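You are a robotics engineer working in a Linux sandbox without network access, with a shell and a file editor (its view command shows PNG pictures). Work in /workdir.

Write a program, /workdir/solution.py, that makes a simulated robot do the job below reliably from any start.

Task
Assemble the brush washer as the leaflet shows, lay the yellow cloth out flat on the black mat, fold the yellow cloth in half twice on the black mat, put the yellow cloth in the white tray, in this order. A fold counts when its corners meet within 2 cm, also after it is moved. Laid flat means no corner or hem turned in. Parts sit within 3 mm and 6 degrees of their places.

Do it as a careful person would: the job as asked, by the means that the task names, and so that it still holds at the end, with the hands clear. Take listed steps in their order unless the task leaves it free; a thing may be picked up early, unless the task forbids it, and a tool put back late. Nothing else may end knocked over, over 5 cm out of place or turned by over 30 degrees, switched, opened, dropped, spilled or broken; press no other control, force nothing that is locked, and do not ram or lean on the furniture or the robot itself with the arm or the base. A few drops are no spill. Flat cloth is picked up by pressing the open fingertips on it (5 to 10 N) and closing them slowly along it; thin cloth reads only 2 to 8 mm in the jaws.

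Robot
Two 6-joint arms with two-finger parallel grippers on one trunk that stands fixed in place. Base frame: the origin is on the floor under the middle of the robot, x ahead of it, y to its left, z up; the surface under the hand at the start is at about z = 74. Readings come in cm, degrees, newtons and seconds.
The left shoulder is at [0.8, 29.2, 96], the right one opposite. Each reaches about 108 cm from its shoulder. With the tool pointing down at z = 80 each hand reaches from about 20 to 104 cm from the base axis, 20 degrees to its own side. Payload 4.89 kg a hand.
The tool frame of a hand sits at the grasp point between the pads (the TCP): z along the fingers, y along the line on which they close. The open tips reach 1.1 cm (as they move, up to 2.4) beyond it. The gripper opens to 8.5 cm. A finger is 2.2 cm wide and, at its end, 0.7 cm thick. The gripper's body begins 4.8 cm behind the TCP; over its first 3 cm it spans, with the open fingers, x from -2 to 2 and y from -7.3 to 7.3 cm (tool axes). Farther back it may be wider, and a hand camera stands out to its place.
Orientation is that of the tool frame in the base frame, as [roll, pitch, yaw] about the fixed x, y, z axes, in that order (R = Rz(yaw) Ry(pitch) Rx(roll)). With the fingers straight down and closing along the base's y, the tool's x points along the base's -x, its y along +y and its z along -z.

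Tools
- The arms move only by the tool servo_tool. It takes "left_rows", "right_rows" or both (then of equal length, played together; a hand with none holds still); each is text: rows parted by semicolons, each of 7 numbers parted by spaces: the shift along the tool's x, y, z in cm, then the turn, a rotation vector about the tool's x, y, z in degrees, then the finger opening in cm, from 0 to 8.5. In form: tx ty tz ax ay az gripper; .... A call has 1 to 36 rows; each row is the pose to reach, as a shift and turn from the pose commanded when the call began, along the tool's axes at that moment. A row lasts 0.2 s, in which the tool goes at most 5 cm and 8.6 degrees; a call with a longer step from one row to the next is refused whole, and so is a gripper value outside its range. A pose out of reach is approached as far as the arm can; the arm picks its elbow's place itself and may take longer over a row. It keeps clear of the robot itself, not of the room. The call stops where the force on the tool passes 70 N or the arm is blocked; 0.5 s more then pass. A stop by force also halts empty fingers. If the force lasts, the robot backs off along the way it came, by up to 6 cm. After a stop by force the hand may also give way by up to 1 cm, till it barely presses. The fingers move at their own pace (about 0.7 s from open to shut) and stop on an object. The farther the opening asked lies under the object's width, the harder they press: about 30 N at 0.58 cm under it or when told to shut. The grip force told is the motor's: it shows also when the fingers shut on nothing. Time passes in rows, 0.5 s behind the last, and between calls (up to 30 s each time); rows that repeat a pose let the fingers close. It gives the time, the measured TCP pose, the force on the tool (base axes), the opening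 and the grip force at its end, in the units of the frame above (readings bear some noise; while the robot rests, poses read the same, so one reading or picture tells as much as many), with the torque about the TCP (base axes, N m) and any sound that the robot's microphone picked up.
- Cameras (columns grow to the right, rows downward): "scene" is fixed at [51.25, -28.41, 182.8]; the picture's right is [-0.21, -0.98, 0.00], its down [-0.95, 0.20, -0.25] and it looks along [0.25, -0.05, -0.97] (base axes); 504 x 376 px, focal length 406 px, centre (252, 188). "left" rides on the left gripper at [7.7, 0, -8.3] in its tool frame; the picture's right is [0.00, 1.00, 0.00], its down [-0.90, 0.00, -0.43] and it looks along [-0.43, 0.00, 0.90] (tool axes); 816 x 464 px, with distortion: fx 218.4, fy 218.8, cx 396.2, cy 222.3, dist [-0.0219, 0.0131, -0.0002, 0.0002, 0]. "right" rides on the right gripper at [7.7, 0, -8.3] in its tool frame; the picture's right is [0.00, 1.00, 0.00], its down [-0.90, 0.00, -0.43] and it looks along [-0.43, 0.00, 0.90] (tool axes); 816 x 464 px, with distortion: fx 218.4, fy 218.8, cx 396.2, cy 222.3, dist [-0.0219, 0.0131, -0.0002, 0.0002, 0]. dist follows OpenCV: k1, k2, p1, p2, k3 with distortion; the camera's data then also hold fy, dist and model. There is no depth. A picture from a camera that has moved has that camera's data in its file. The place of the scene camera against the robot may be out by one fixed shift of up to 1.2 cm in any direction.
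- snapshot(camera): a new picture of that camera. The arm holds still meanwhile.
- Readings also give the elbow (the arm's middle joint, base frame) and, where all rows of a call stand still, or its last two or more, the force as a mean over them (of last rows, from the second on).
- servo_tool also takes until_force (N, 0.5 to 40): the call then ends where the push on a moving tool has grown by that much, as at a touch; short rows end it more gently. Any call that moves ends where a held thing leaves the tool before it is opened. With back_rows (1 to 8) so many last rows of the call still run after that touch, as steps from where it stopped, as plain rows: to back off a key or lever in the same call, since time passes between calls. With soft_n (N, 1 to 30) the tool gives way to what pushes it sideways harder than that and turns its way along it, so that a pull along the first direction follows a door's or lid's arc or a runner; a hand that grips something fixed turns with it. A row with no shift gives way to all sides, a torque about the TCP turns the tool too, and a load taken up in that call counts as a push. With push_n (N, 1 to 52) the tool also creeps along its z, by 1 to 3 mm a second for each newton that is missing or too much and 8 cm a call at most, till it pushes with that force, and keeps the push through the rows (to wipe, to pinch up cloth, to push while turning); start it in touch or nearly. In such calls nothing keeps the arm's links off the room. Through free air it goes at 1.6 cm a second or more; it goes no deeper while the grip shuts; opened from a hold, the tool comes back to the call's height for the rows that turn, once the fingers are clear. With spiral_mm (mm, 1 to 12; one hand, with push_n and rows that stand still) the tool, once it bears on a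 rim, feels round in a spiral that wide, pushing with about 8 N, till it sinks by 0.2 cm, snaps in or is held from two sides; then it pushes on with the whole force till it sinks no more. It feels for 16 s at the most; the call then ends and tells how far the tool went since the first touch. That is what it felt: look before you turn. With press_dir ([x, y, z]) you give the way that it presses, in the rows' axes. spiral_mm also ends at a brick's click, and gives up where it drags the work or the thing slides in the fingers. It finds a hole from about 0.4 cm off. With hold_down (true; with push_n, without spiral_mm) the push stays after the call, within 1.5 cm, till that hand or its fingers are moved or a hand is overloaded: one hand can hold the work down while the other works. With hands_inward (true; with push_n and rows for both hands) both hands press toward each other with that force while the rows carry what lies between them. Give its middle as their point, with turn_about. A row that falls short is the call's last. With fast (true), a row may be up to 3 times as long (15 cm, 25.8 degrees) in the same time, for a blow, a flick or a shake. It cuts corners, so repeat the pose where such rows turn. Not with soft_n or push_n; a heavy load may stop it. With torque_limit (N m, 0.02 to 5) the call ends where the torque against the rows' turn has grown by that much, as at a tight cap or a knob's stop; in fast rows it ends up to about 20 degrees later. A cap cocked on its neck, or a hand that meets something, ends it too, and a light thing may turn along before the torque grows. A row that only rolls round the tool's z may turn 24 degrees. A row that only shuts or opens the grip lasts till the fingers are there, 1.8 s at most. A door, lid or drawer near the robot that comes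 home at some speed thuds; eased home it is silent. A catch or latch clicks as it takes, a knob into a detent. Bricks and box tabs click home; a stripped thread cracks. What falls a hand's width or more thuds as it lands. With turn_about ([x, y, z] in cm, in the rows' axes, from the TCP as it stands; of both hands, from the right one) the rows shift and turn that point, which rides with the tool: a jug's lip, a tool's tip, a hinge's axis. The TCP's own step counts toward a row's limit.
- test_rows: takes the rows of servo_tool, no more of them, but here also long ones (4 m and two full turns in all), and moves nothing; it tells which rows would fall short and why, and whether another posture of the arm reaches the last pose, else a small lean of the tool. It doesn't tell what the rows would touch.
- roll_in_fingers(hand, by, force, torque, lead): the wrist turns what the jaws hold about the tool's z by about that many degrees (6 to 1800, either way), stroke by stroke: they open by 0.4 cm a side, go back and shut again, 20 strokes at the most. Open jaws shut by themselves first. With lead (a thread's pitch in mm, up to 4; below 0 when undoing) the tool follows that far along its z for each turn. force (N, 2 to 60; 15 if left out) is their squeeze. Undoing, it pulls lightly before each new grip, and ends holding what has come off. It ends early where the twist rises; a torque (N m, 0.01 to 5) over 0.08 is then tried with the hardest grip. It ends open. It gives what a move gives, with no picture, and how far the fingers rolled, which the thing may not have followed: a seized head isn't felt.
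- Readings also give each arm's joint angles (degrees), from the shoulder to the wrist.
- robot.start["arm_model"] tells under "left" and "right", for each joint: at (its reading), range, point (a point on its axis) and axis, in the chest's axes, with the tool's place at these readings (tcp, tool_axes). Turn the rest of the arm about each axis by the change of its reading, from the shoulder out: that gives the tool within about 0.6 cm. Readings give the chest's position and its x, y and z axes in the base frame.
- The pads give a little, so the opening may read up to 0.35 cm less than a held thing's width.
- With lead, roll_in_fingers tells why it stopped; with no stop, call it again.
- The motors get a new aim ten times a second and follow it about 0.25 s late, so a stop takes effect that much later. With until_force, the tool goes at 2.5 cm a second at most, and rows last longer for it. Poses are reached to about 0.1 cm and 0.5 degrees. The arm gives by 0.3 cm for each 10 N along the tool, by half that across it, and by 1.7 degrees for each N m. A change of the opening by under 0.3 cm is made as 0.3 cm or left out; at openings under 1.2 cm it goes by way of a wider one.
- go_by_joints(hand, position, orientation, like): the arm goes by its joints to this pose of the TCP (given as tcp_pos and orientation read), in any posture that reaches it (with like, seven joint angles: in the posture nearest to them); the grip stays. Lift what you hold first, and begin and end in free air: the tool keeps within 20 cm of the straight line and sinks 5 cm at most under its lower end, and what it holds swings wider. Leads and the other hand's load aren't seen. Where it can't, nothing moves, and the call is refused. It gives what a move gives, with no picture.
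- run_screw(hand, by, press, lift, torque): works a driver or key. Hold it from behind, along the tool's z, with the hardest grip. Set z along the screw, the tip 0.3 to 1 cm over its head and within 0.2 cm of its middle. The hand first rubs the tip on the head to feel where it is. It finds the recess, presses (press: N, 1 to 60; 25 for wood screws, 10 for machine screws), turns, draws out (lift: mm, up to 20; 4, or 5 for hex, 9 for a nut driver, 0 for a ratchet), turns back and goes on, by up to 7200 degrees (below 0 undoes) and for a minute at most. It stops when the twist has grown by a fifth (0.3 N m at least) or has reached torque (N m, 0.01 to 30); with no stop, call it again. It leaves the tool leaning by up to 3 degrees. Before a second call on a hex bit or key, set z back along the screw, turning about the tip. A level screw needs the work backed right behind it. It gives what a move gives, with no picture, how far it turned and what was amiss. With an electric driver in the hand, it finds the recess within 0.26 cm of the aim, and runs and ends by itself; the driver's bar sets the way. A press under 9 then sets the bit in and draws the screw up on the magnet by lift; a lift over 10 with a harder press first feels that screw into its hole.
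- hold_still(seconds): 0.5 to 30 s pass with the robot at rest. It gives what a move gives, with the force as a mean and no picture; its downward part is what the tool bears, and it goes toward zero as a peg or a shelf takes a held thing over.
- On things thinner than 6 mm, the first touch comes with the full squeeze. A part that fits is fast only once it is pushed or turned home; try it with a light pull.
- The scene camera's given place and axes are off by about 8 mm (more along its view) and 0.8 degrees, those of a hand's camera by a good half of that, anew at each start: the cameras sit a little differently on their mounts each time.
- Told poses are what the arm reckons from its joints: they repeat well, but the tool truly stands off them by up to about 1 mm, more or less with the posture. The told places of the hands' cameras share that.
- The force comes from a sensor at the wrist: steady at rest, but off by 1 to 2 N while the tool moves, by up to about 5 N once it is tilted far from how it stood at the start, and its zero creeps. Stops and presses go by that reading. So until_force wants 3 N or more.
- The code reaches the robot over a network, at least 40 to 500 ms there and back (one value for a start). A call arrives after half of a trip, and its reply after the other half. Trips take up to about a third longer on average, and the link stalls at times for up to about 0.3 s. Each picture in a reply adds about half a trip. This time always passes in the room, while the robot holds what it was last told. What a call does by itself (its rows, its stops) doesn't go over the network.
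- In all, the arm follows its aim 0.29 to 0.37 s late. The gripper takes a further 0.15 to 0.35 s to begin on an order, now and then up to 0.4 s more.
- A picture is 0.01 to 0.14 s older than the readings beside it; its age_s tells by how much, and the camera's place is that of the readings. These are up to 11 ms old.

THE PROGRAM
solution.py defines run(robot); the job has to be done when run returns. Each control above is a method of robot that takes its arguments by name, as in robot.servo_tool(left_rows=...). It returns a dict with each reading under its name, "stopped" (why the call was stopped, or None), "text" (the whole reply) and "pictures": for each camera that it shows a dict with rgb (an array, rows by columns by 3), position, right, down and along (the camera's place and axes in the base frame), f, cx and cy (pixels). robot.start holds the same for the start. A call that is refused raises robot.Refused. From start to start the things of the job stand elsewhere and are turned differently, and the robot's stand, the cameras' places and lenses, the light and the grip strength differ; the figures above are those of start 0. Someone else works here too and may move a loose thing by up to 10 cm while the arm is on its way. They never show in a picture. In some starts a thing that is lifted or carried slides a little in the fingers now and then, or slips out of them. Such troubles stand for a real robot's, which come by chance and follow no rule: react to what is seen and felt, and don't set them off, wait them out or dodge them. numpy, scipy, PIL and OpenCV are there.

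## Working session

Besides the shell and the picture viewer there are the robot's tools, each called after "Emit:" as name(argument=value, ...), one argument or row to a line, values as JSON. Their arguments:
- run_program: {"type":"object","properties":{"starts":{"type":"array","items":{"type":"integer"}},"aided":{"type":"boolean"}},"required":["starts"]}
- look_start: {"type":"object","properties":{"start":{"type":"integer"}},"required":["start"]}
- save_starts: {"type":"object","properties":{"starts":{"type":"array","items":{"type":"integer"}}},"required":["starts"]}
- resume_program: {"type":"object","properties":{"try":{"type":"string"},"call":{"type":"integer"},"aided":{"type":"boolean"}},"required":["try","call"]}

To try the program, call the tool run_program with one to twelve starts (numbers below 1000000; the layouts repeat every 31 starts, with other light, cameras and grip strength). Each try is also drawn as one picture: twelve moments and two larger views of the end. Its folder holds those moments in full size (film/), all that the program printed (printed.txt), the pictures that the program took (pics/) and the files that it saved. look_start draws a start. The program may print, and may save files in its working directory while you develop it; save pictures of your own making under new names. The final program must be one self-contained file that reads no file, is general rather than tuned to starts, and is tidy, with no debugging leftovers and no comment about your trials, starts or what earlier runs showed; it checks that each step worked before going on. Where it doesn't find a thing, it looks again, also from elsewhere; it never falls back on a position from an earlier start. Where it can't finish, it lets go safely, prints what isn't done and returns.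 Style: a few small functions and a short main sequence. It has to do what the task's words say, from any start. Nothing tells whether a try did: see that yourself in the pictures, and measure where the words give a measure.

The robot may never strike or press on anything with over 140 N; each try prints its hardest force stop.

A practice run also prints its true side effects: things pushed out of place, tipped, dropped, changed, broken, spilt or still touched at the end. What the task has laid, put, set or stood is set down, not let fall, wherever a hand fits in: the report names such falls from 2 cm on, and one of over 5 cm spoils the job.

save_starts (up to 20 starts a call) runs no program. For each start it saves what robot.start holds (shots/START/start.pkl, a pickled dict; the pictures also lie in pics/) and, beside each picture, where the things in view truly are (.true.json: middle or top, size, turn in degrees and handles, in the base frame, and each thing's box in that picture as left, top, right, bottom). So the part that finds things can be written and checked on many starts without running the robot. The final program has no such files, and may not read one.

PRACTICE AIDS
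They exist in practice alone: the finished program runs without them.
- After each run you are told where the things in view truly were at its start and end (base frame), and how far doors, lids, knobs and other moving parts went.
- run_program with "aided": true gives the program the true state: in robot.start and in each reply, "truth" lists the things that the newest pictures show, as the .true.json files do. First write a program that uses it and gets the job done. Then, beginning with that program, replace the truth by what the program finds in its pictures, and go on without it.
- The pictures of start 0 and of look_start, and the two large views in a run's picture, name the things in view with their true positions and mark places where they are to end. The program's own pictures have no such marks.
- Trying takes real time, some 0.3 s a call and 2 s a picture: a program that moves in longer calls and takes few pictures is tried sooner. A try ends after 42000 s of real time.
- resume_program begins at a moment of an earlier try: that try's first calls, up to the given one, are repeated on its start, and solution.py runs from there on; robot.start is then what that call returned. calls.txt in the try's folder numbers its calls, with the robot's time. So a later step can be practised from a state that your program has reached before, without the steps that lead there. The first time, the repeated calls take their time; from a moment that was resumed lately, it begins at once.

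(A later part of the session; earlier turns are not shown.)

```bash
cd /workdir; cat src/60_cloth.py src/90_main.py; cat dev/build.sh dev/expF.py dev/trC.py dev/res.sh; ls dev
```

```text
# ---------------------------------------------------------------- spreading, folding and carrying the cloth

HANG = 31
VEE, DRAW, HEM = 18, 5, 0.6
TAP = (1.0, 1.2)


def inward_at(shape, corner):
    """The heading from a point of the outline into the cloth that lies round it."""
    ring = np.array([unit(heading) for heading in range(0, 360, 4)])
    outline = shape.points[:, :2].astype(np.float32)
    inside = [cv2.pointPolygonTest(outline, (corner + 5 * v)[:2].tolist(), False) > 0 for v in ring]
    return heading_of(ring[inside].sum(0))


def pair(left, right, twists):
    """Both hands with their tips at two points and their wrists apart; the cameras face outward, turned by the twists."""
    axis = heading_of(right - left)
    lean = 1.2 * max(25 - apart(left, right), 0) * unit(axis)
    return {LEFT: Pose(left, axis + 180 - twists[0], lean), RIGHT: Pose(right, axis + twists[1], -lean)}


class Cloth:
    """The steps with the cloth. It is laid by drawing it up over the table's near edge, which smooths it."""

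    def __init__(self, rig, mat):
        self.rig, self.mat = rig, at_height(mat, MAT_Z)
        self.near, self.left = mat[0] - MAT_SIZE[0] / 2, mat[1] + MAT_SIZE[1] / 2
        self.folds, self.layered, self.strokes = 0, False, np.zeros(4, int)

    def look(self, *places):
        """The cloth's shape, seen from over the first of the places, or else of the table, where it shows."""
        for place in (*places, *(self.mat + offset for offset in ((-3, 2, 0), (-3, -30, 0), (-3, 20, 0)))):
            self.rig.travel({LEFT: Pose(self.mat + (-20, 50, 24), 110, opening=4),
                             RIGHT: Pose(at_height(place, MAT_Z) + (7, 0, 25), 180, (-8, 0, 0), 8.5)})
            with contextlib.suppress(Failed):
                return Shape(silhouette(self.rig.look(RIGHT), place, 28, MAT_Z + 0.15 + 0.4 * (self.folds == 2)))
        raise Failed('the yellow cloth was not found')

    def check_held(self, hands=HANDS):
        if min(map(self.rig.width, hands)) < Grip.least:
            raise Failed('the cloth slipped out of the fingers')

    def span(self):
        return apart(self.rig.pose(LEFT).tip, self.rig.pose(RIGHT).tip)

    def abreast(self, x, y, z, span, twists):
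        left = np.array([self.near + x, y, MAT_Z + z])
        return {hand: sideways(hand, pose, 1.2) for hand, pose in pair(left, left - (0, span, 0), twists).items()}

    def hang(self, y, span):
        """Lift the held edge and swing it round till the cloth hangs from hands that are side by side."""
        left, right = self.rig.pose(LEFT), self.rig.pose(RIGHT)
        axis = heading_of(right.tip - left.tip)
        twists = np.array([wrap(axis + 180 - left.heading), wrap(right.heading - axis)])
        square, ways = 180 * np.round(twists / 180), []
        for share in np.linspace(0, 1, 5):
            tip = at_height(left.tip + (np.array([self.near + 7, y, 0]) - left.tip) * share, MAT_Z + HANG - 14 * (1 - share))
            ways.append(pair(tip, tip + span * unit(axis + wrap(-90 - axis) * share), twists + (square - twists) * share))
        self.rig.go(*ways, step=3)
        self.check_held()
        return square

    def spread(self, grips):
        """Hang the cloth from two grips, pull its top edge taut and lay it on the mat."""
        rig, inset = self.rig, 0.7 * grips[LEFT].inner
        y, end = self.left - 2.5 - inset, CLOTH + 2.8 - inset
        pinch_pair(rig, grips)
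        square = self.hang(y, np.clip(self.span(), 15, CLOTH - 2 * inset - 2))
        rig.go({RIGHT: rig.pose(RIGHT).moved((0, self.span() - 31, 0))}, step=0.4, until_force=3)
        span = self.span() - 0.5
        ways = [(-9, HANG, 0), (-9, 8, 0), (11.5, 4, -30), (end - 3, 2.5, -45), (end, 0.7, -45)]
        rig.go(*(self.abreast(x, y, z, span, square + twist) for x, z, twist in ways), step=2.5)
        let_go(rig, {LEFT: 45, RIGHT: -45}, grips[LEFT].inner + 0.8, push_n=5)

    def fetch(self, shape, point, goal):
        """With the right hand, draw a point of the outline low over the mat to a goal."""
        rig, inward = self.rig, inward_at(shape, point)
        pinch(rig, {RIGHT: Grip(RIGHT, point, inward, 230)})
        start = rig.pose(RIGHT)
        goal = start.but(tip=at_height(goal, MAT_Z + 0.7))
        rig.go({RIGHT: start.moved(1.2 * UP)}, {RIGHT: goal.moved(2 * UP)}, {RIGHT: goal}, step=2.5)
        let_go(rig, {RIGHT: inward + 180}, 4, push_n=5)

    def open_out(self, shape):
        """Spread the cloth from two neighbouring corners of its outline; where it lies in layers, by the top one."""
        left, right = extreme(shape.points, 125), extreme(shape.points, 235)
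        if shape.share > 0.62:
            left, right = shape.tips[[0, 3]]
        elif apart(left, right) < 11:
            right = extreme(shape.points, 70)
        if min(left[0], right[0]) < self.near + 1:
            far = extreme(shape.points, 0)
            return self.fetch(shape, far, np.minimum(far + (8, 0, 0), self.mat + (14, 12, 0)))
        peel = dict(outer=1.2, inner=5.2, layers=2) if self.layered and shape.share < 0.62 else {}
        if peel and apart(left, right) < 19:
            self.layered = False
            pinch(self.rig, {RIGHT: Grip(RIGHT, left, inward_at(shape, left), 230, **peel)})
            return self.put_down()
        if not reaches(LEFT, Pose(left + 3 * unit(inward_at(shape, left)) + 2 * UP, 90)):
            return self.fetch(shape, left, (self.near + 6, self.left - 5))
        axis = heading_of(right - left)
        self.spread({LEFT: Grip(LEFT, left, inward_at(shape, left), axis + 180, **peel),
                     RIGHT: Grip(RIGHT, right, inward_at(shape, right), axis + 360, **peel)})
        self.layered, self.strokes = not peel, np.zeros(4, int)

    def smooth(self, shape, corners):
        """Iron corners that are turned in, and pat those that stay so."""
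        for k in corners:
            if self.strokes[k] % 2:
                pat(self.rig, shape.corners[k], shape.outward[k], 2.0, 1.6)
            else:
                iron(self.rig, shape.corners[k], shape.outward[k])
            self.strokes[k] += 1

    def put_down(self):
        """Draw whatever the hands still hold onto the mat and let go."""
        rig = self.rig
        shut = [hand for hand in HANDS if rig.opening[hand] == 0]
        holding = [hand for hand in shut if rig.width(hand) > Grip.least]
        for hand in set(shut) - set(holding):
            rig.travel({hand: PARKED[hand]})
        low = all(rig.pose(hand).tip[2] < MAT_Z + 4 and rig.pose(hand).tip[0] > self.near for hand in holding)
        if len(holding) == 1 or not low:
            span = self.span() if len(holding) == 2 else 25
            y = self.left - (-8 if LEFT not in holding else 5 if RIGHT in holding else 12)
            end = 28 if LEFT in holding else 35
            lifted = {hand: rig.pose(hand).but(tip=at_height(rig.pose(hand).tip, MAT_Z + HANG)) for hand in holding}
            lefts = [np.array([self.near + x, y, MAT_Z + z]) for x, z in ((-7, HANG), (-7, 8), (end - 1, 3), (end, 1))]
            for way in [lifted] + [pair(left, left - (0, span, 0), (0, 0)) for left in lefts]:
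                with contextlib.suppress(Failed):
                    rig.go({hand: way[hand] for hand in holding}, step=2.5)
        if holding:
            let_go(rig, dict.fromkeys(holding, 0), 4)

    def fold(self, y):
        """Lift the cloth by both ends of its middle line, so that it hangs doubled, and lay it down like that."""
        rig = self.rig
        held = {hand: rig.pose(hand) for hand in HANDS}
        start = held[LEFT].tip
        turn = wrap(-90 - heading_of(held[RIGHT].tip - start))

        def hands(left, share=1):
            swing = spin(share * turn)
            return {hand: Pose(left + swing.apply(pose.tip - start) * (0.99, 0.99, 0), pose.heading + share * turn,
                               swing.apply(pose.lean)) for hand, pose in held.items()}

        ways = [np.array([self.near + x, y, MAT_Z + z]) for x, z in ((-7, 17), (-7, 6), (8, 4), (14, 2), (15, 1))]
        top = at_height(start, ways[0][2])
        rig.go(*(hands(top + (ways[0] - top) * share ** 2, share) for share in (0, 0.25, 0.5, 0.75)), *map(hands, ways), step=2.2)
        self.check_held()
        let_go(rig, {LEFT: 0, RIGHT: 0}, 3.5)
        self.folds += 1

    def first_fold(self, shape):
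        left, right = (shape.corners[[0, 1]] + shape.corners[[3, 2]]) / 2
        axis = heading_of(right - left)
        pinch_ridges(self.rig, {LEFT: Ridge(LEFT, left, axis, 90), RIGHT: Ridge(RIGHT, right, axis + 180, 270)})
        self.fold(self.left - 4)

    def second_fold(self, shape):
        """Draw the strip by the middle of its fold till both layers rise in a ridge; the other hand takes that."""
        rig, (near, far) = self.rig, (shape.corners[[0, 3]] + shape.corners[[1, 2]]) / 2
        axis = heading_of(far - near)
        fold = Ridge(RIGHT, far, axis + 180, 180, 2, VEE, inset=0.8)
        pinch_ridges(rig, {RIGHT: fold})
        rig.go({RIGHT: fold.pose(0, 2.5).moved(2 * unit(axis))}, {RIGHT: fold.pose(0, 3).moved(DRAW * unit(axis))}, step=0.7)
        hem = Ridge(LEFT, fold.point + (DRAW - CLOTH / 2) * unit(axis), axis, 180, 2, VEE)
        rig.travel({LEFT: hem.pose(6).backed(6)})
        offsets = silhouette(rig.look(LEFT), hem.point, 9) - hem.point
        along, across = offsets @ unit(axis), offsets @ unit(axis + 90)
        hem.point += np.median([0, *along[(abs(along) < 3) & (abs(abs(across) - 5.5) < 1)]]) * unit(axis)
        rig.go({LEFT: hem.pose(6.5, HEM)}, step=1)
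        rig.play({LEFT: [hem.pose(opening, HEM) for opening in (*np.linspace(5.8, 1.2, 8), 0, 0, 0)]})
        if rig.width(LEFT) < 0.35:
            raise Failed('the fingers did not catch both hems')
        self.fold(self.left - 5)
        self.neaten(self.look())

    def neaten(self, shape):
        """Square the stack of corners and press it down."""
        if shape.is_folded(2, leeway=2):
            edge = shape.points[abs((shape.points - shape.corners[0]) @ unit(shape.turn - 90) - TAP[0]) < 1.1]
            beyond = ((edge - shape.corners[0]) @ unit(shape.turn + 180)).max()
            tap(self.rig, shape.corners[0] + TAP[0] * unit(shape.turn - 90) + beyond * unit(shape.turn + 180), shape.turn + 180, TAP[1])
            shape = self.look()
            pat(self.rig, shape.tips[0], shape.outward[0], 2.8, 0)

    def find_tray(self):
        middle = self.mat + (0, -36, 0)
        views = [self.rig.look_from(RIGHT, middle + offset, heading)
                 for offset, heading in (((6, 3, 24), 180), ((-3, 3, 24), 100), ((-8, 3, 24), 20))]
        confidence, position, rotation = find_part(TRAY, views, middle[:2] - (16, 10), middle[:2] + (16, 12))
        if confidence < 0.4:
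            raise Failed('the white tray was not found')
        return position, wrap(heading_of(rotation.apply(unit(0))), 90)

    def stow(self, shape):
        """Draw the packet by its closed corner, which holds all layers, over the tray's rim and into its far corner."""
        rig, (tray, turn) = self.rig, self.find_tray()
        grip = Grip(RIGHT, shape.tips[2], shape.outward[2] + 180, 225, inner=3.3, layers=4)
        pinch(rig, {RIGHT: grip})
        now, out = rig.pose(RIGHT), turn - 45
        end = tray + 7.3 * unit(out - 6)
        entry = end - 24 * unit(out - 7)
        first = heading_of(entry - now.tip)
        stops = [(now.tip + 2.5 * unit(grip.inward + 180), wrap(grip.inward + 180), 3),
                 ((now.tip + entry) / 2, (first + wrap(grip.inward + 180)) / 2, 4), (entry, (first + out) / 2, 5),
                 (end - 8 * unit(out - 3), out + 3, 4), (end - 2 * unit(out), out + 3, 2), (end, out, 1)]
        rig.go(*({RIGHT: Pose(at_height(place, MAT_Z + z), now.heading + wrap(heading - grip.inward - 180),
                              2.2 * max(self.mat[1] - 34 - place[1], 0) * unit(-90))} for place, heading, z in stops), step=1.5)
        let_go(rig, {RIGHT: out}, grip.inner + 0.5)
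        shape = self.look(tray + (-3, 5, 0))
        if abs(spin(-turn).apply(shape.points - tray)[:, :2]).max() > 13 or not shape.is_folded(2, leeway=2):
            self.folds, self.layered = 0, True
            raise Failed('the cloth does not lie folded in the tray')

    def next_step(self):
        """Look at the cloth and do what it needs next; returns whether it is in the tray."""
        shape = self.look()
        if self.folds and not shape.is_folded(self.folds):
            print('The fold is not neat; the cloth is opened again.')
            self.folds, self.layered = 0, True
        turned_in = np.flatnonzero((shape.missing > 0.55) & (self.strokes < 3))
        if self.folds == 2:
            self.stow(shape)
            return True
        if self.folds == 1:
            self.second_fold(shape)
        elif shape.is_whole() and len(turned_in):
            self.smooth(shape, turned_in)
        elif shape.is_whole() and shape.missing.max() < 1.2:
            self.first_fold(shape)
        else:
            self.open_out(shape)
        return False

    def fold_and_stow(self):
        for _ in range(30):
            try:
                if self.next_step():
                    return
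            except Failed as problem:
                print('Trying again:', problem)
                self.put_down()
        raise Failed(f'the cloth is not {("laid flat and folded", "folded twice", "in the tray")[self.folds]}')


def run(robot):
    rig = Rig(robot)
    try:
        mat, views = survey(rig)
        Washer(rig, mat, views).assemble()
        Cloth(rig, mat).fold_and_stow()
    except Failed as problem:
        print('The job is not done:', problem)
    with contextlib.suppress(Failed):
        rig.travel(PARKED)
#!/bin/bash
cd /workdir; cat src/*.py dev/spy.py dev/trC.py dev/ids.py.txt "$@" > solution.py
_stow = Cloth.stow
def stow(c, shape):
    global FORCE, CAP
    if FORCE: FORCE, CAP = False, SPY.t + 260; c.folds, c.layered = 0, True; print('FORCED'); raise Failed('forced')
    _stow(c, shape)
Cloth.stow = stow
_next = Cloth.next_step
def next_step(c):
    if SPY.t > CAP: print('CAPPED'); return True
    return _next(c)
Cloth.next_step = next_step
_run = run
def run(robot):
    global SPY, HEM, DRAW, TAP, FORCE, CAP; SPY = Spy(robot); k = STARTS.index(sid(robot))
    HEM, DRAW, TAP, FORCE, CAP = (0.6, 1.2)[k % 2], (5, 6.5)[k // 2 % 2], ((1.0, 1.2), (3.1, 1.2))[k // 4 % 2], k in (0, 7, 9), 800
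    print('HEM', HEM, 'DRAW', DRAW, 'TAP', TAP, 'FORCE', FORCE)
    if FORCE: Washer.assemble = lambda w: 0
    try: _run(SPY); print(fit_report())
    except Exception: print('CRASH', traceback.format_exc()[-400:])
def CC(): return np.array(SPY.truth['yellow cloth']['own_corners'])
def near_c(rig, h, r=6.5):
    p = rig.pose(h); t = p.rotation.inv().apply(CC() - p.tip); return ' '.join('c%d%s' % (i, (t[i]*[1, 1, -1]).round(1)) for i in np.argsort(np.linalg.norm(t, axis=1)) if np.linalg.norm(t[i]) < r)
def snap(rig, hands, tag):
    old, SPY.tag = SPY.tag, tag
    for h in hands: rig.look(h)
    SPY.tag = old
LOADS = {}
_load_on = load_on
def load_on(rig, grip, unloaded):
    r = _load_on(rig, grip, unloaded); LOADS.setdefault(grip.hand, []).append('%.2f:%.1f' % (grip.rise, r))
    return r
def _pinched(r, rig, grips):
    snap(rig, grips, 'up'); s = ' | '.join('%s w%.2f %s (%s)' % (h[0], rig.width(h), '' if isinstance(g, Ridge) else near_c(rig, h), LOADS[h][-1]) for h, g in grips.items()); LOADS.clear(); return s
trace(None, 'pinch_once', _pinched, 'pinch')
trace(Cloth, 'fetch', lambda *a: '')
trace(Cloth, 'spread', lambda r, c, g: 'peel' if g[LEFT].layers > 1 else '')
trace(Cloth, 'put_down', lambda *a: '')
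def cstate():
    t = SPY.truth['yellow cloth']; C = CC(); D = np.linalg.norm(C[:, None] - C, axis=2); s = 'z %s' % (C[:, 2]-74.2).round(1)
    if D.max() < 15: s += ' SPREAD %.1f xy %.1f x%s y%s' % (D.max(), np.linalg.norm((C[:, None] - C)[..., :2], axis=2).max(), (C - C.mean(0))[:, 0].round(1), (C - C.mean(0))[:, 1].round(1))
    elif t['lies_open'] < 0.62 and np.sort(D, 1)[:, 1].max() < 7: s += ' PAIRS ' + ' '.join('%d-%d%s %.1f' % (i, j, (C[i] - C[j]).round(1), D[i, j]) for i in np.argsort(-C[:, 1]) for j in range(4) if i != j and D[i, j] < 7 and (C[i, 2], i) > (C[j, 2], j))
    return s
def _look(r, c, *a):
    t = SPY.truth['yellow cloth']; C = CC(); s = 'open %.2f share %.2f' % (t['lies_open'], r.share)
    if r.share > 0.85:
        i = np.linalg.norm(C[None]-r.corners[:, None], axis=2).argmin(1)
        return s + ' sides %s miss %s true %s z %s %s' % (r.sides.round(1), r.missing.round(1), np.array([(r.corners[k]-C[i[k]])@unit(r.outward[k]) for k in range(4)]).round(1), (C[i, 2]-74.2).round(1), i)
    st = cstate(); return s + (' sides %s ' % r.sides.round(1) if 'P' in st else ' ') + st
trace(Cloth, 'look', _look)
trace(Cloth, 'find_tray', lambda r, c: err((TRAY, r[0], spin(r[1]))))
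trace(None, 'iron', lambda *a: '', 'iron')
trace(None, 'pat', lambda *a: '', 'pat')
_tap = tap
def tap(rig, *a):
    C0 = CC(); _tap(rig, *a); snap(rig, [RIGHT], 'tapped'); print('#%d tap moved x%s y%s tipz %.2f' % (SPY.n, (CC() - C0)[:, 0].round(1), (CC() - C0)[:, 1].round(1), rig.pose(RIGHT).tip[2] - MAT_Z))
_let_go = let_go
def let_go(rig, outward, widest, *a, **k):
    loud = np.ptp(CC(), axis=0).max() < 31 and all(rig.width(h) > 0.09 for h in outward) and not k
    if loud: snap(rig, outward, 'laid'); before = cstate()
    _let_go(rig, outward, widest, *a, **k)
    if loud and 'SPREAD' in before: print('   laid', before)
_fold = Cloth.fold
def fold(c, *a):
    if c.span() < 18: snap(c.rig, [LEFT], 'ridge'); print('#%d ridge w%.2f slack %.1f' % (SPY.n, c.rig.width(LEFT), CLOTH - np.ptp(CC()[:, 1])))
    return _fold(c, *a)
Cloth.fold = fold
trace(Cloth, 'second_fold', None, 'f2')
#!/bin/bash
# res.sh body.py : build a resume program; MOUNTS by start id taken from the given runs
python3 - "$@" <<'P'
import sys,glob,pickle,numpy as np
M={}
for r in sys.argv[2:]:
    s=int(r.split('start')[1]); m={}
    for h in('left','right'): m[h]=pickle.load(open(sorted(glob.glob('runs/%s/*_%s.pkl'%(r,h[0])))[-1],'rb'))['mount'].round(4).tolist()
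    d=[pickle.load(open(f,'rb')) for f in sorted(glob.glob('runs/%s/*.pkl'%r))]
    M[s]=(m,[x['readings'][h+'_tcp_pos'] for x in d for h in ['right']])
src=''.join(open(f).read() for f in sorted(glob.glob('src/[0-6]*.py'))+['dev/spy.py','dev/trC.py'])
src+='''
MOUNTS = %r
def resumed(robot):
    global SPY; SPY = Spy(robot); rig = Rig(SPY); p = np.array(robot.start['right_tcp_pos'])
    s = min(MOUNTS, key=lambda s: np.linalg.norm(np.array(MOUNTS[s][1]) - p, axis=1).min()); print('start', s)
    for h in HANDS:
        rig.mounts[h][:] = MOUNTS[s][0][h]
        if rig.width(h) < 1.1: rig.opening[h] = 0
    return s, rig, Cloth(rig, np.array([83.8 if s == 23 else 78.8, -37.7 if s in (14, 19, 22, 30) else -32.7, 0]))
''' % M
open('solution.py','w').write(src+open(sys.argv[1]).read())
P
brief.py
build.sh
cam.py
crop.py
data6.py
dims.py
env.py
exp1.py
exp2.py
exp3.py
exp4.py
expA.py
expB.py
expC.py
expD.py
expE.py
expF.py
heaps.py
ids.py
ids.py.txt
ids.txt
kin.py
ld.py
lg.sh
looks.py
mock.py
mock2.py
mock3.py
mont.py
motion0.py
pics.py
r1.py
r2.py
r3.py
r4.py
r5.py
r6.py
r7.py
res.sh
sheet.py
spy.py
src_011
src_012
src_016
src_017
src_023
t_cal.py
t_parts.py
tab.py
trA.py
trC.py
```

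```bash
cd /workdir; ls runs | tail -40
```

```text
016_start21
016_start24
016_start25
016_start3
016_start30
016_start4
016_start6
017_start10
017_start13
017_start14
017_start2
017_start20
017_start21
017_start24
017_start25
017_start3
017_start30
017_start4
017_start6
018_start3
019_start10
020_start13
021_start13
022_start13
023_start10
023_start13
023_start14
023_start2
023_start20
023_start21
023_start24
023_start25
023_start3
023_start30
023_start4
023_start6
024_start24
025_start24
026_start24
027_start24
```

```bash
cd /workdir; cat dev/lg.sh dev/spy.py; for s in 3 6 10 13 21 25; do echo == $s; grep -h 'SPREAD\|tap \|ridge\|HEM' runs/023_start$s/printed.txt runs/023_start$s/log.txt 2>/dev/null | sed 's/open [0-9.]* share//; s/\[ */[/g; s/  */ /g' | cut -c1-190 | uniq | head -9; done
```

```text
#!/bin/bash
# lg.sh run starts...
r=$1; shift
for s in "$@"; do echo "== $s"; cat runs/${r}_start$s/log.txt; done | sed -E "s/array//g; s/np.float64//g; s/'//g; s/  +/ /g; s/\[ /[/g; s/ \]/]/g; s/([^0-9])0\./\1./g; s/ t0\b//g"


# ======== development harness ========
import builtins, pickle, time, traceback
np.set_printoptions(precision=2, suppress=True, linewidth=220)
_f = open('log.txt', 'w')
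def print(*a): builtins.print(*a, file=_f, flush=True)
NAMES = {'base': 'brush washer base', 'tank': 'rinsing tank', 'plate': 'scrubbing plate', 'rest': 'notched brush rest', 'tray': 'white tray', 'cloth': 'yellow cloth'}
class Spy:
    def __init__(s, robot):
        s.robot, s.start, s.Refused, s.k, s.n, s.truth, s.tag, s.t, s.rig = robot, robot.start, robot.Refused, 0, 0, {}, 'start', 0, None; s.take(robot.start); s.n = 0
    def take(s, r):
        s.n += 1; s.t = r.get('time_s', s.t)
        for t in r.get('truth', []):
            if 'centre' in t: s.truth[t['name']] = t
        return r
    def servo_tool(s, **kw):
        r = s.take(s.robot.servo_tool(**kw))
        if 'spiral_mm' in kw: print('   spiral:', r['text'][:0], [l for l in r['text'].split('\n') if 'spiral' in l or 'felt' in l][:2], r['stopped'])
        elif r['stopped'] and 'as was asked' not in r['stopped']: print('   STOP #%d' % s.n, r['stopped'][:110])
        return r
    def snapshot(s, camera):
        r = s.take(s.robot.snapshot(camera=camera)); pic = r['pictures'][camera]; name = '%03d_%s_%s' % (s.k, s.tag, camera[0]); s.k += 1
        cv2.imwrite(name + '.jpg', pic['rgb'][:, :, ::-1], [cv2.IMWRITE_JPEG_QUALITY, 97]); d = {k: v for k, v in pic.items() if k != 'rgb'}
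        d.update(truth=dict(s.truth), cloth=s.truth.get('yellow cloth'), mount=s.rig.mounts[camera].copy(), call=s.n, tip=s.rig.pose(camera).tip, readings={k: v for k, v in s.rig.readings.items() if k.startswith(('left', 'right'))})
        pickle.dump(d, open(name + '.pkl', 'wb')); return r
def err(thing):
    t = SPY.truth.get(NAMES[thing[0].name])
    if not t: return thing[0].name + ' ?'
    c = thing[1] + thing[2].apply([0, 0, thing[0].size[2]/2])
    return '%s%s %.1f t%s' % (thing[0].name, c - t['centre'], wrap(heading_of(thing[2].apply(unit(0))) - t['yaw'], thing[0].symmetry), t['tilt'])
def trace(owner, name, after=None, tag=None):
    f = getattr(owner, name) if owner else globals()[name]
    def g(*a, **k):
        old = SPY.tag; SPY.tag = tag or (name.replace('_', '') if tag is None else old)
        try: r = f(*a, **k)
        except Failed as e: print('#%d t%.0f %s FAILED %s' % (SPY.n, SPY.t, name, str(e)[:120])); raise
        finally: SPY.tag = old
        if after:
            try: print('#%d t%.0f %s' % (SPY.n, SPY.t, name), after(r, *a))
            except Exception: print('trace error', name, traceback.format_exc()[-200:])
        return r
    setattr(owner, name, g) if owner else globals().__setitem__(name, g)
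_init = Rig.__init__
def _rig(s, robot): _init(s, robot); SPY.rig = s
Rig.__init__ = _rig
def fit_report():
    T = SPY.truth; b = T.get(NAMES['base']); out = []
    for part in (TANK, PLATE, REST):
        t = T.get(NAMES[part.name])
        if b and t: out.append('%s%s %.0f t%s' % (part.name, spin(-b['yaw']).apply(np.subtract(t['centre'], b['centre'])) + [0, 0, 1.1 - part.size[2]/2] - SEATS[part][0], wrap(t['yaw'] - b['yaw'], part.symmetry), t['tilt']))
    return ' '.join(out)
== 3
HEM 1.2 DRAW 5 TAP (1.0, 1.2) FORCE False
#190 ridge w0.47 slack 9.7
 laid z [0.3 2. 1.1 0.1] SPREAD 2.2 xy 1.9 x[1.1 -0.1 -0.7 -0.4] y[0.5 -0.1 0. -0.5]
#198 t416 look 0.26 sides [15. 14.7 14.5 14.9] z [0.3 2.1 1.1 0.1] SPREAD 2.3 xy 2.0 x[1.1 -0.1 -0.8 -0.4] y[0.6 -0.1 0.1 -0.4]
#202 tap moved x[-0.1 0.5 0.9 0.6] y[0. 0.2 -0.1 -0.1] tipz 0.02
#204 t431 look 0.26 sides [14.9 14.8 14.7 14.7] z [0.3 2.1 1.1 0.1] SPREAD 2.1 xy 1.4 x[0.6 -0. -0.3 -0.2] y[0.6 0.1 -0. -0.5]
#209 t443 look 0.26 sides [14.9 14.8 14.7 14.8] z [0.3 1.7 0.7 0.1] SPREAD 1.7 xy 1.3 x[0.7 -0. -0.3 -0.3] y[0.4 0. -0.1 -0.5]
 laid z [0.5 2. 1. 0.3] SPREAD 1.8 xy 1.1 x[0.5 0.1 -0.3 -0.3] y[0.5 -0.1 -0.1 -0.3]
#230 t487 look 0.26 sides [15.3 14.6 14.5 15.3] z [0.5 2. 1. 0.3] SPREAD 1.8 xy 1.1 x[0.5 0.1 -0.3 -0.3] y[0.5 -0.1 -0.2 -0.3]
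== 6
HEM 1.2 DRAW 6.5 TAP (1.0, 1.2) FORCE False
#166 ridge w0.41 slack 9.5
 laid z [0.1 2.2 0.7 0.1] SPREAD 2.6 xy 2.2 x[1. 0.1 -1.1 -0.1] y[0.7 -0.6 -0.1 -0.1]
#174 t404 look 0.26 sides [15.7 15. 14.4 14.8] z [0.1 2.2 0.7 0.1] SPREAD 2.7 xy 2.2 x[1. 0.1 -1.1 -0.1] y[0.8 -0.6 -0. -0.1]
#178 tap moved x[0. 0.1 0.3 0.3] y[-0.1 -0.1 0. -0.2] tipz 0.07
#180 t420 look 0.26 sides [15.7 15. 14.4 14.8] z [0.1 2.6 0.5 0.1] SPREAD 3.0 xy 1.9 x[0.8 0. -1. 0. ] y[0.8 -0.6 0.1 -0.2]
#185 t433 look 0.26 sides [15.6 15. 14.4 14.7] z [0.1 1.9 0.2 0.1] SPREAD 2.3 xy 2.2 x[1. 0.1 -1. -0.2] y[0.7 -0.5 -0.1 -0.1]
 laid z [0.4 2.3 0.8 0.4] SPREAD 2.4 xy 1.9 x[0.7 0.3 -0.8 -0.2] y[0.9 -0.5 -0.2 -0. ]
#206 t481 look 0.26 sides [15.9 14.6 14.1 15.4] z [0.4 2.2 0.8 0.4] SPREAD 2.3 xy 1.9 x[0.8 0.2 -0.8 -0.2] y[0.8 -0.6 -0.2 0. ]
== 10
HEM 0.6 DRAW 5 TAP (3.1, 1.2) FORCE False
#173 ridge w0.40 slack 7.0
 laid z [0.2 1.5 0.2 0.1] SPREAD 1.6 xy 1.4 x[0.6 0.1 -0.8 0. ] y[0.3 -0.1 -0. -0.1]
#181 t430 look 0.26 sides [15. 14.8 14.6 14.8] z [0.2 1.5 0.2 0.1] SPREAD 1.6 xy 1.6 x[0.7 0.1 -0.8 0.1] y[0.4 -0.1 -0. -0.1]
#185 tap moved x[0. 0.4 0.6 0.3] y[0. 0. 0.1 0.1] tipz 0.14
#187 t445 look 0.26 sides [15. 14.9 14.7 14.6] z [0.2 1.9 0.4 0.1] SPREAD 1.8 xy 0.9 x[0.4 0.2 -0.5 0.1] y[0.3 -0.2 0. -0.1]
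#192 t458 look 0.25 sides [14.9 14.9 14.7 14.6] z [0.2 1.4 0.2 0.1] SPREAD 1.4 xy 1.1 x[0.5 0.2 -0.6 -0.1] y[0.2 -0.2 -0.1 -0.1]
 laid z [0.5 1.5 0.8 0.6] SPREAD 2.3 xy 2.1 x[0.2 0.2 -0.5 0. ] y[1.1 -1. -0.9 0.7]
#214 t508 look 0.27 sides [16.5 14.8 15. 15. ] z [0.5 1.5 0.8 0.6] SPREAD 2.3 xy 2.1 x[0.2 0.3 -0.5 0.1] y[1.1 -1. -0.9 0.7]
== 13
HEM 1.2 DRAW 5 TAP (3.1, 1.2) FORCE False
#185 ridge w0.53 slack 9.5
 laid z [0.1 2. 1. 0.1] SPREAD 2.1 xy 1.0 x[0.3 0.3 -0.4 -0.4] y[0.3 0. 0. -0.4]
#193 t420 look 0.25 sides [14.9 14.7 14.7 14.8] z [0.1 2. 1. 0.1] SPREAD 2.0 xy 0.9 x[0.3 0.4 -0.4 -0.3] y[0.4 -0. 0.1 -0.3]
#197 tap moved x[0.1 0.6 0.7 0.3] y[0. 0. 0.1 0. ] tipz 0.14
#199 t436 look 0.26 sides [15. 14.6 14.8 14.8] z [0.1 2.1 1. 0.1] SPREAD 2.3 xy 1.0 x[-0. 0.6 -0.1 -0.4] y[0.3 -0.1 0.1 -0.4]
#204 t449 look 0.26 sides [15. 14.7 14.7 14.8] z [0.1 1.6 0.7 0.1] SPREAD 1.8 xy 1.0 x[0.1 0.4 -0.1 -0.5] y[0.2 0.1 0.1 -0.3]
 laid z [0.4 1.9 1.1 0.3] SPREAD 1.8 xy 0.9 x[0.1 0.5 -0.1 -0.4] y[0.3 -0.1 -0. -0.1]
#225 t496 look 0.25 sides [14.8 14.8 14.6 15.1] z [0.4 1.9 1.1 0.3] SPREAD 1.8 xy 0.8 x[0.1 0.4 -0.1 -0.4] y[0.3 -0.1 -0. -0.1]
== 21
HEM 0.6 DRAW 5 TAP (1.0, 1.2) FORCE False
#204 ridge w0.44 slack 9.5
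 laid z [0.1 2.2 0.9 0.1] SPREAD 2.5 xy 2.0 x[1.1 0.2 -0.6 -0.5] y[0.6 -0.4 0.2 -0.6]
#212 t528 look 0.26 sides [15.2 14.7 14.4 14.9] z [0.1 2.2 1. 0.1] SPREAD 2.5 xy 1.9 x[1. 0. -0.7 -0.5] y[0.6 -0.3 0.2 -0.6]
#216 tap moved x[0. 0. 0.2 0.1] y[0. -0.1 -0.1 -0.3] tipz 0.09
#218 t545 look 0.26 sides [15.2 14.7 14.4 14.9] z [0.1 2.2 1.6 0.1] SPREAD 2.5 xy 2.1 x[1. -0. -0.5 -0.4] y[0.8 -0.2 0.2 -0.8]
#223 t558 look 0.26 sides [15.2 14.7 14.4 14.9] z [0.1 1.5 0.9 0.1] SPREAD 2.0 xy 1.9 x[1.1 -0.1 -0.6 -0.4] y[0.6 -0.1 0.2 -0.5]
 laid z [0.3 1.8 1.1 0.3] SPREAD 1.9 xy 1.7 x[0.7 0.2 -0.5 -0.4] y[0.8 -0.2 -0.1 -0.5]
#244 t610 look 0.26 sides [15.3 14.5 14.3 15.5] z [0.3 1.8 1.1 0.3] SPREAD 1.8 xy 1.7 x[0.7 0.2 -0.4 -0.4] y[0.8 -0.2 -0.1 -0.5]
== 25
HEM 0.6 DRAW 6.5 TAP (1.0, 1.2) FORCE False
#208 ridge w0.53 slack 9.2
 laid z [0.3 0.1 1.7 0.8] SPREAD 2.1 xy 1.6 x[-0.1 1. -0.4 -0.5] y[-0.1 0.1 0.3 -0.3]
#216 t461 look 0.26 sides [15.5 14.7 14.7 15.3] z [0.3 0.1 1.6 0.8] SPREAD 2.1 xy 1.6 x[-0.1 1. -0.4 -0.4] y[-0.1 0. 0.3 -0.4]
#220 tap moved x[0.1 0. 0.7 0.7] y[0. 0. 0. -0.2] tipz 0.13
#222 t476 look 0.26 sides [15.7 14.8 14.5 15. ] z [0.3 0.1 1.4 0.5] SPREAD 1.6 xy 1.1 x[-0.4 0.7 -0.1 -0.1] y[0. 0.1 0.4 -0.5]
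#227 t488 look 0.26 sides [15.7 14.8 14.6 15. ] z [0.3 0.1 1. 0.7] SPREAD 1.4 xy 1.1 x[-0.3 0.8 -0.2 -0.1] y[-0. 0.1 0.4 -0.4]
 laid z [0.6 0.3 1.7 0.8] SPREAD 1.6 xy 1.3 x[-0.2 0.6 -0.1 -0.3] y[0. 0.3 0.2 -0.6]
#248 t534 look 0.26 sides [15.2 14.6 14.2 15.4] z [0.6 0.3 1.7 0.9] SPREAD 1.5 xy 1.2 x[-0.2 0.6 -0. -0.3] y[0. 0.2 0.2 -0.6]
```

```bash
cd /workdir; for r in 023 017; do for s in 2 3 4 6 10 13 14 20 21 24 25 30; do f=runs/${r}_start$s/log.txt; grep -h 'miss' $f | sed -E 's/open [0-9.]* share//; s/\[ */[/g; s/  +/ /g; s/sides \[[^]]*\]//; s/^#[0-9]+ t[0-9]+ look//; s/ \]/]/g' | (head -1; tail -1) | tr '\n' '|' | sed "s/^/$s:/" | cut -c1-230; echo; done; done | grep -v '^$' | head -24
```

```text
2: 1.01  miss [0.3 0.3 -0. 1.5] true [0.1 -0. 0.7 2.4] z [0.1 0.2 1.3 1.1] [0 1 2 3]|
3: 1.01  miss [0.3 0.5 -0.2 1.1] true [0.1 0.7 0.1 1.7] z [0.1 1.1 0.6 1.2] [0 1 2 3]|
6: 1.01  miss [0.2 0.4 1.2 1.7] true [0.1 0.6 2. 2.4] z [0.1 1.2 1.9 1.1] [0 1 2 3]|
10: 1.00  miss [0. 0.4 1.4 1.8] true [-0. 0.2 2.9 2.6] z [0.1 0.4 1.3 1.4] [0 1 2 3]|
13: 1.01  miss [-0. 0.5 0.4 1.4] true [-0.1 0.7 0.8 1.9] z [0.1 1.1 1.2 1.1] [0 1 2 3]|
20: 0.90  miss [0.3 0.4 -1. 4.7] true [0.7 0.2 -0.1 5.7] z [1.2 0.7 0.4 1.3] [0 3 2 1]|
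21: 1.00  miss [0.2 0.4 0.8 1.6] true [0.1 0.5 1.7 2.3] z [0.1 1.1 2. 1.1] [0 1 2 3]|
24: 1.02  miss [0.2 0.5 0.1 1.6] true [0.3 0.5 0.6 2.3] z [0.1 0.8 1.2 1.] [0 1 2 3]|
25: 1.01  miss [-0. 0. 2. 0.] true [0.4 -0.2 2.7 1.] z [1. 0.3 1.8 1.3] [1 2 3 0]|
30: 0.85  miss [0.6 0.6 0.3 1.5] true [0.7 0.3 1.8 1.9] z [0.8 0.1 2.3 0.6] [1 2 3 0]|
2: open 0.99 area 1.01  miss [0.3 0.6 0.1 2.2] true [0.1 0.1 0.4 3.9] z [0.1 0.2 1. 1.6] [0 1 2 3]|
3: open 0.98 area 1.01  miss [0.2 0.5 -0.4 1.6] true [-0.1 0.7 0.1 2.2] z [0.1 1.1 1.3 1.1] [0 1 2 3]|
4: open 0.99 area 1.01  miss [0.4 0.2 1.1 1.8] true [0.3 0.2 2. 2.5] z [0.1 0.9 1.6 1.] [0 1 2 3]|
6: open 0.95 area 1.00  miss [0.2 0.6 2. 1.6] true [0.1 1. 2.9 2.3] z [0.1 1.5 1.8 1.1] [0 1 2 3]|
10: open 0.98 area 0.99  miss [0.1 0.3 0.7 1.7] true [0.1 0.3 2.5 2.5] z [0.1 0.3 1.5 1.3] [0 1 2 3]|
13: open 0.99 area 1.01  miss [0.2 0.3 -0. 2.] true [0.1 0.6 0.3 2.6] z [0.1 1. 1. 1.] [0 1 2 3]|
14: open 0.99 area 1.00  miss [0.2 0.5 0. 1.9] true [0. 0.7 0.1 3.] z [0.1 1.1 0.1 1.6] [0 1 2 3]|
20: open 0.99 area 1.01  miss [0.2 0.3 0.8 1.6] true [0.2 0.2 0.9 2.4] z [0.1 0.8 0.5 1.] [0 1 2 3]|
21: open 0.97 area 1.00  miss [0.2 0.5 0.3 1.6] true [0.2 0.7 0.9 2.4] z [0.1 1.1 1.2 1.3] [0 1 2 3]|
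24: open 0.99 area 1.01  miss [0.2 0.5 0.5 1.4] true [0.2 0.7 0.7 2.2] z [0.1 1. 0.7 1.2] [0 1 2 3]|
25: open 0.98 area 1.01  miss [0.3 0.1 0.4 1.3] true [0.3 0.2 0.2 2.1] z [0.2 0.9 0.9 1.1] [0 1 2 3]|
30: open 0.89 area 0.91  miss [0.7 0.4 0.5 0.3] true [0.8 0.1 1.6 0.9] z [1. 0.3 1.6 1.] [1 2 3 0]|
```

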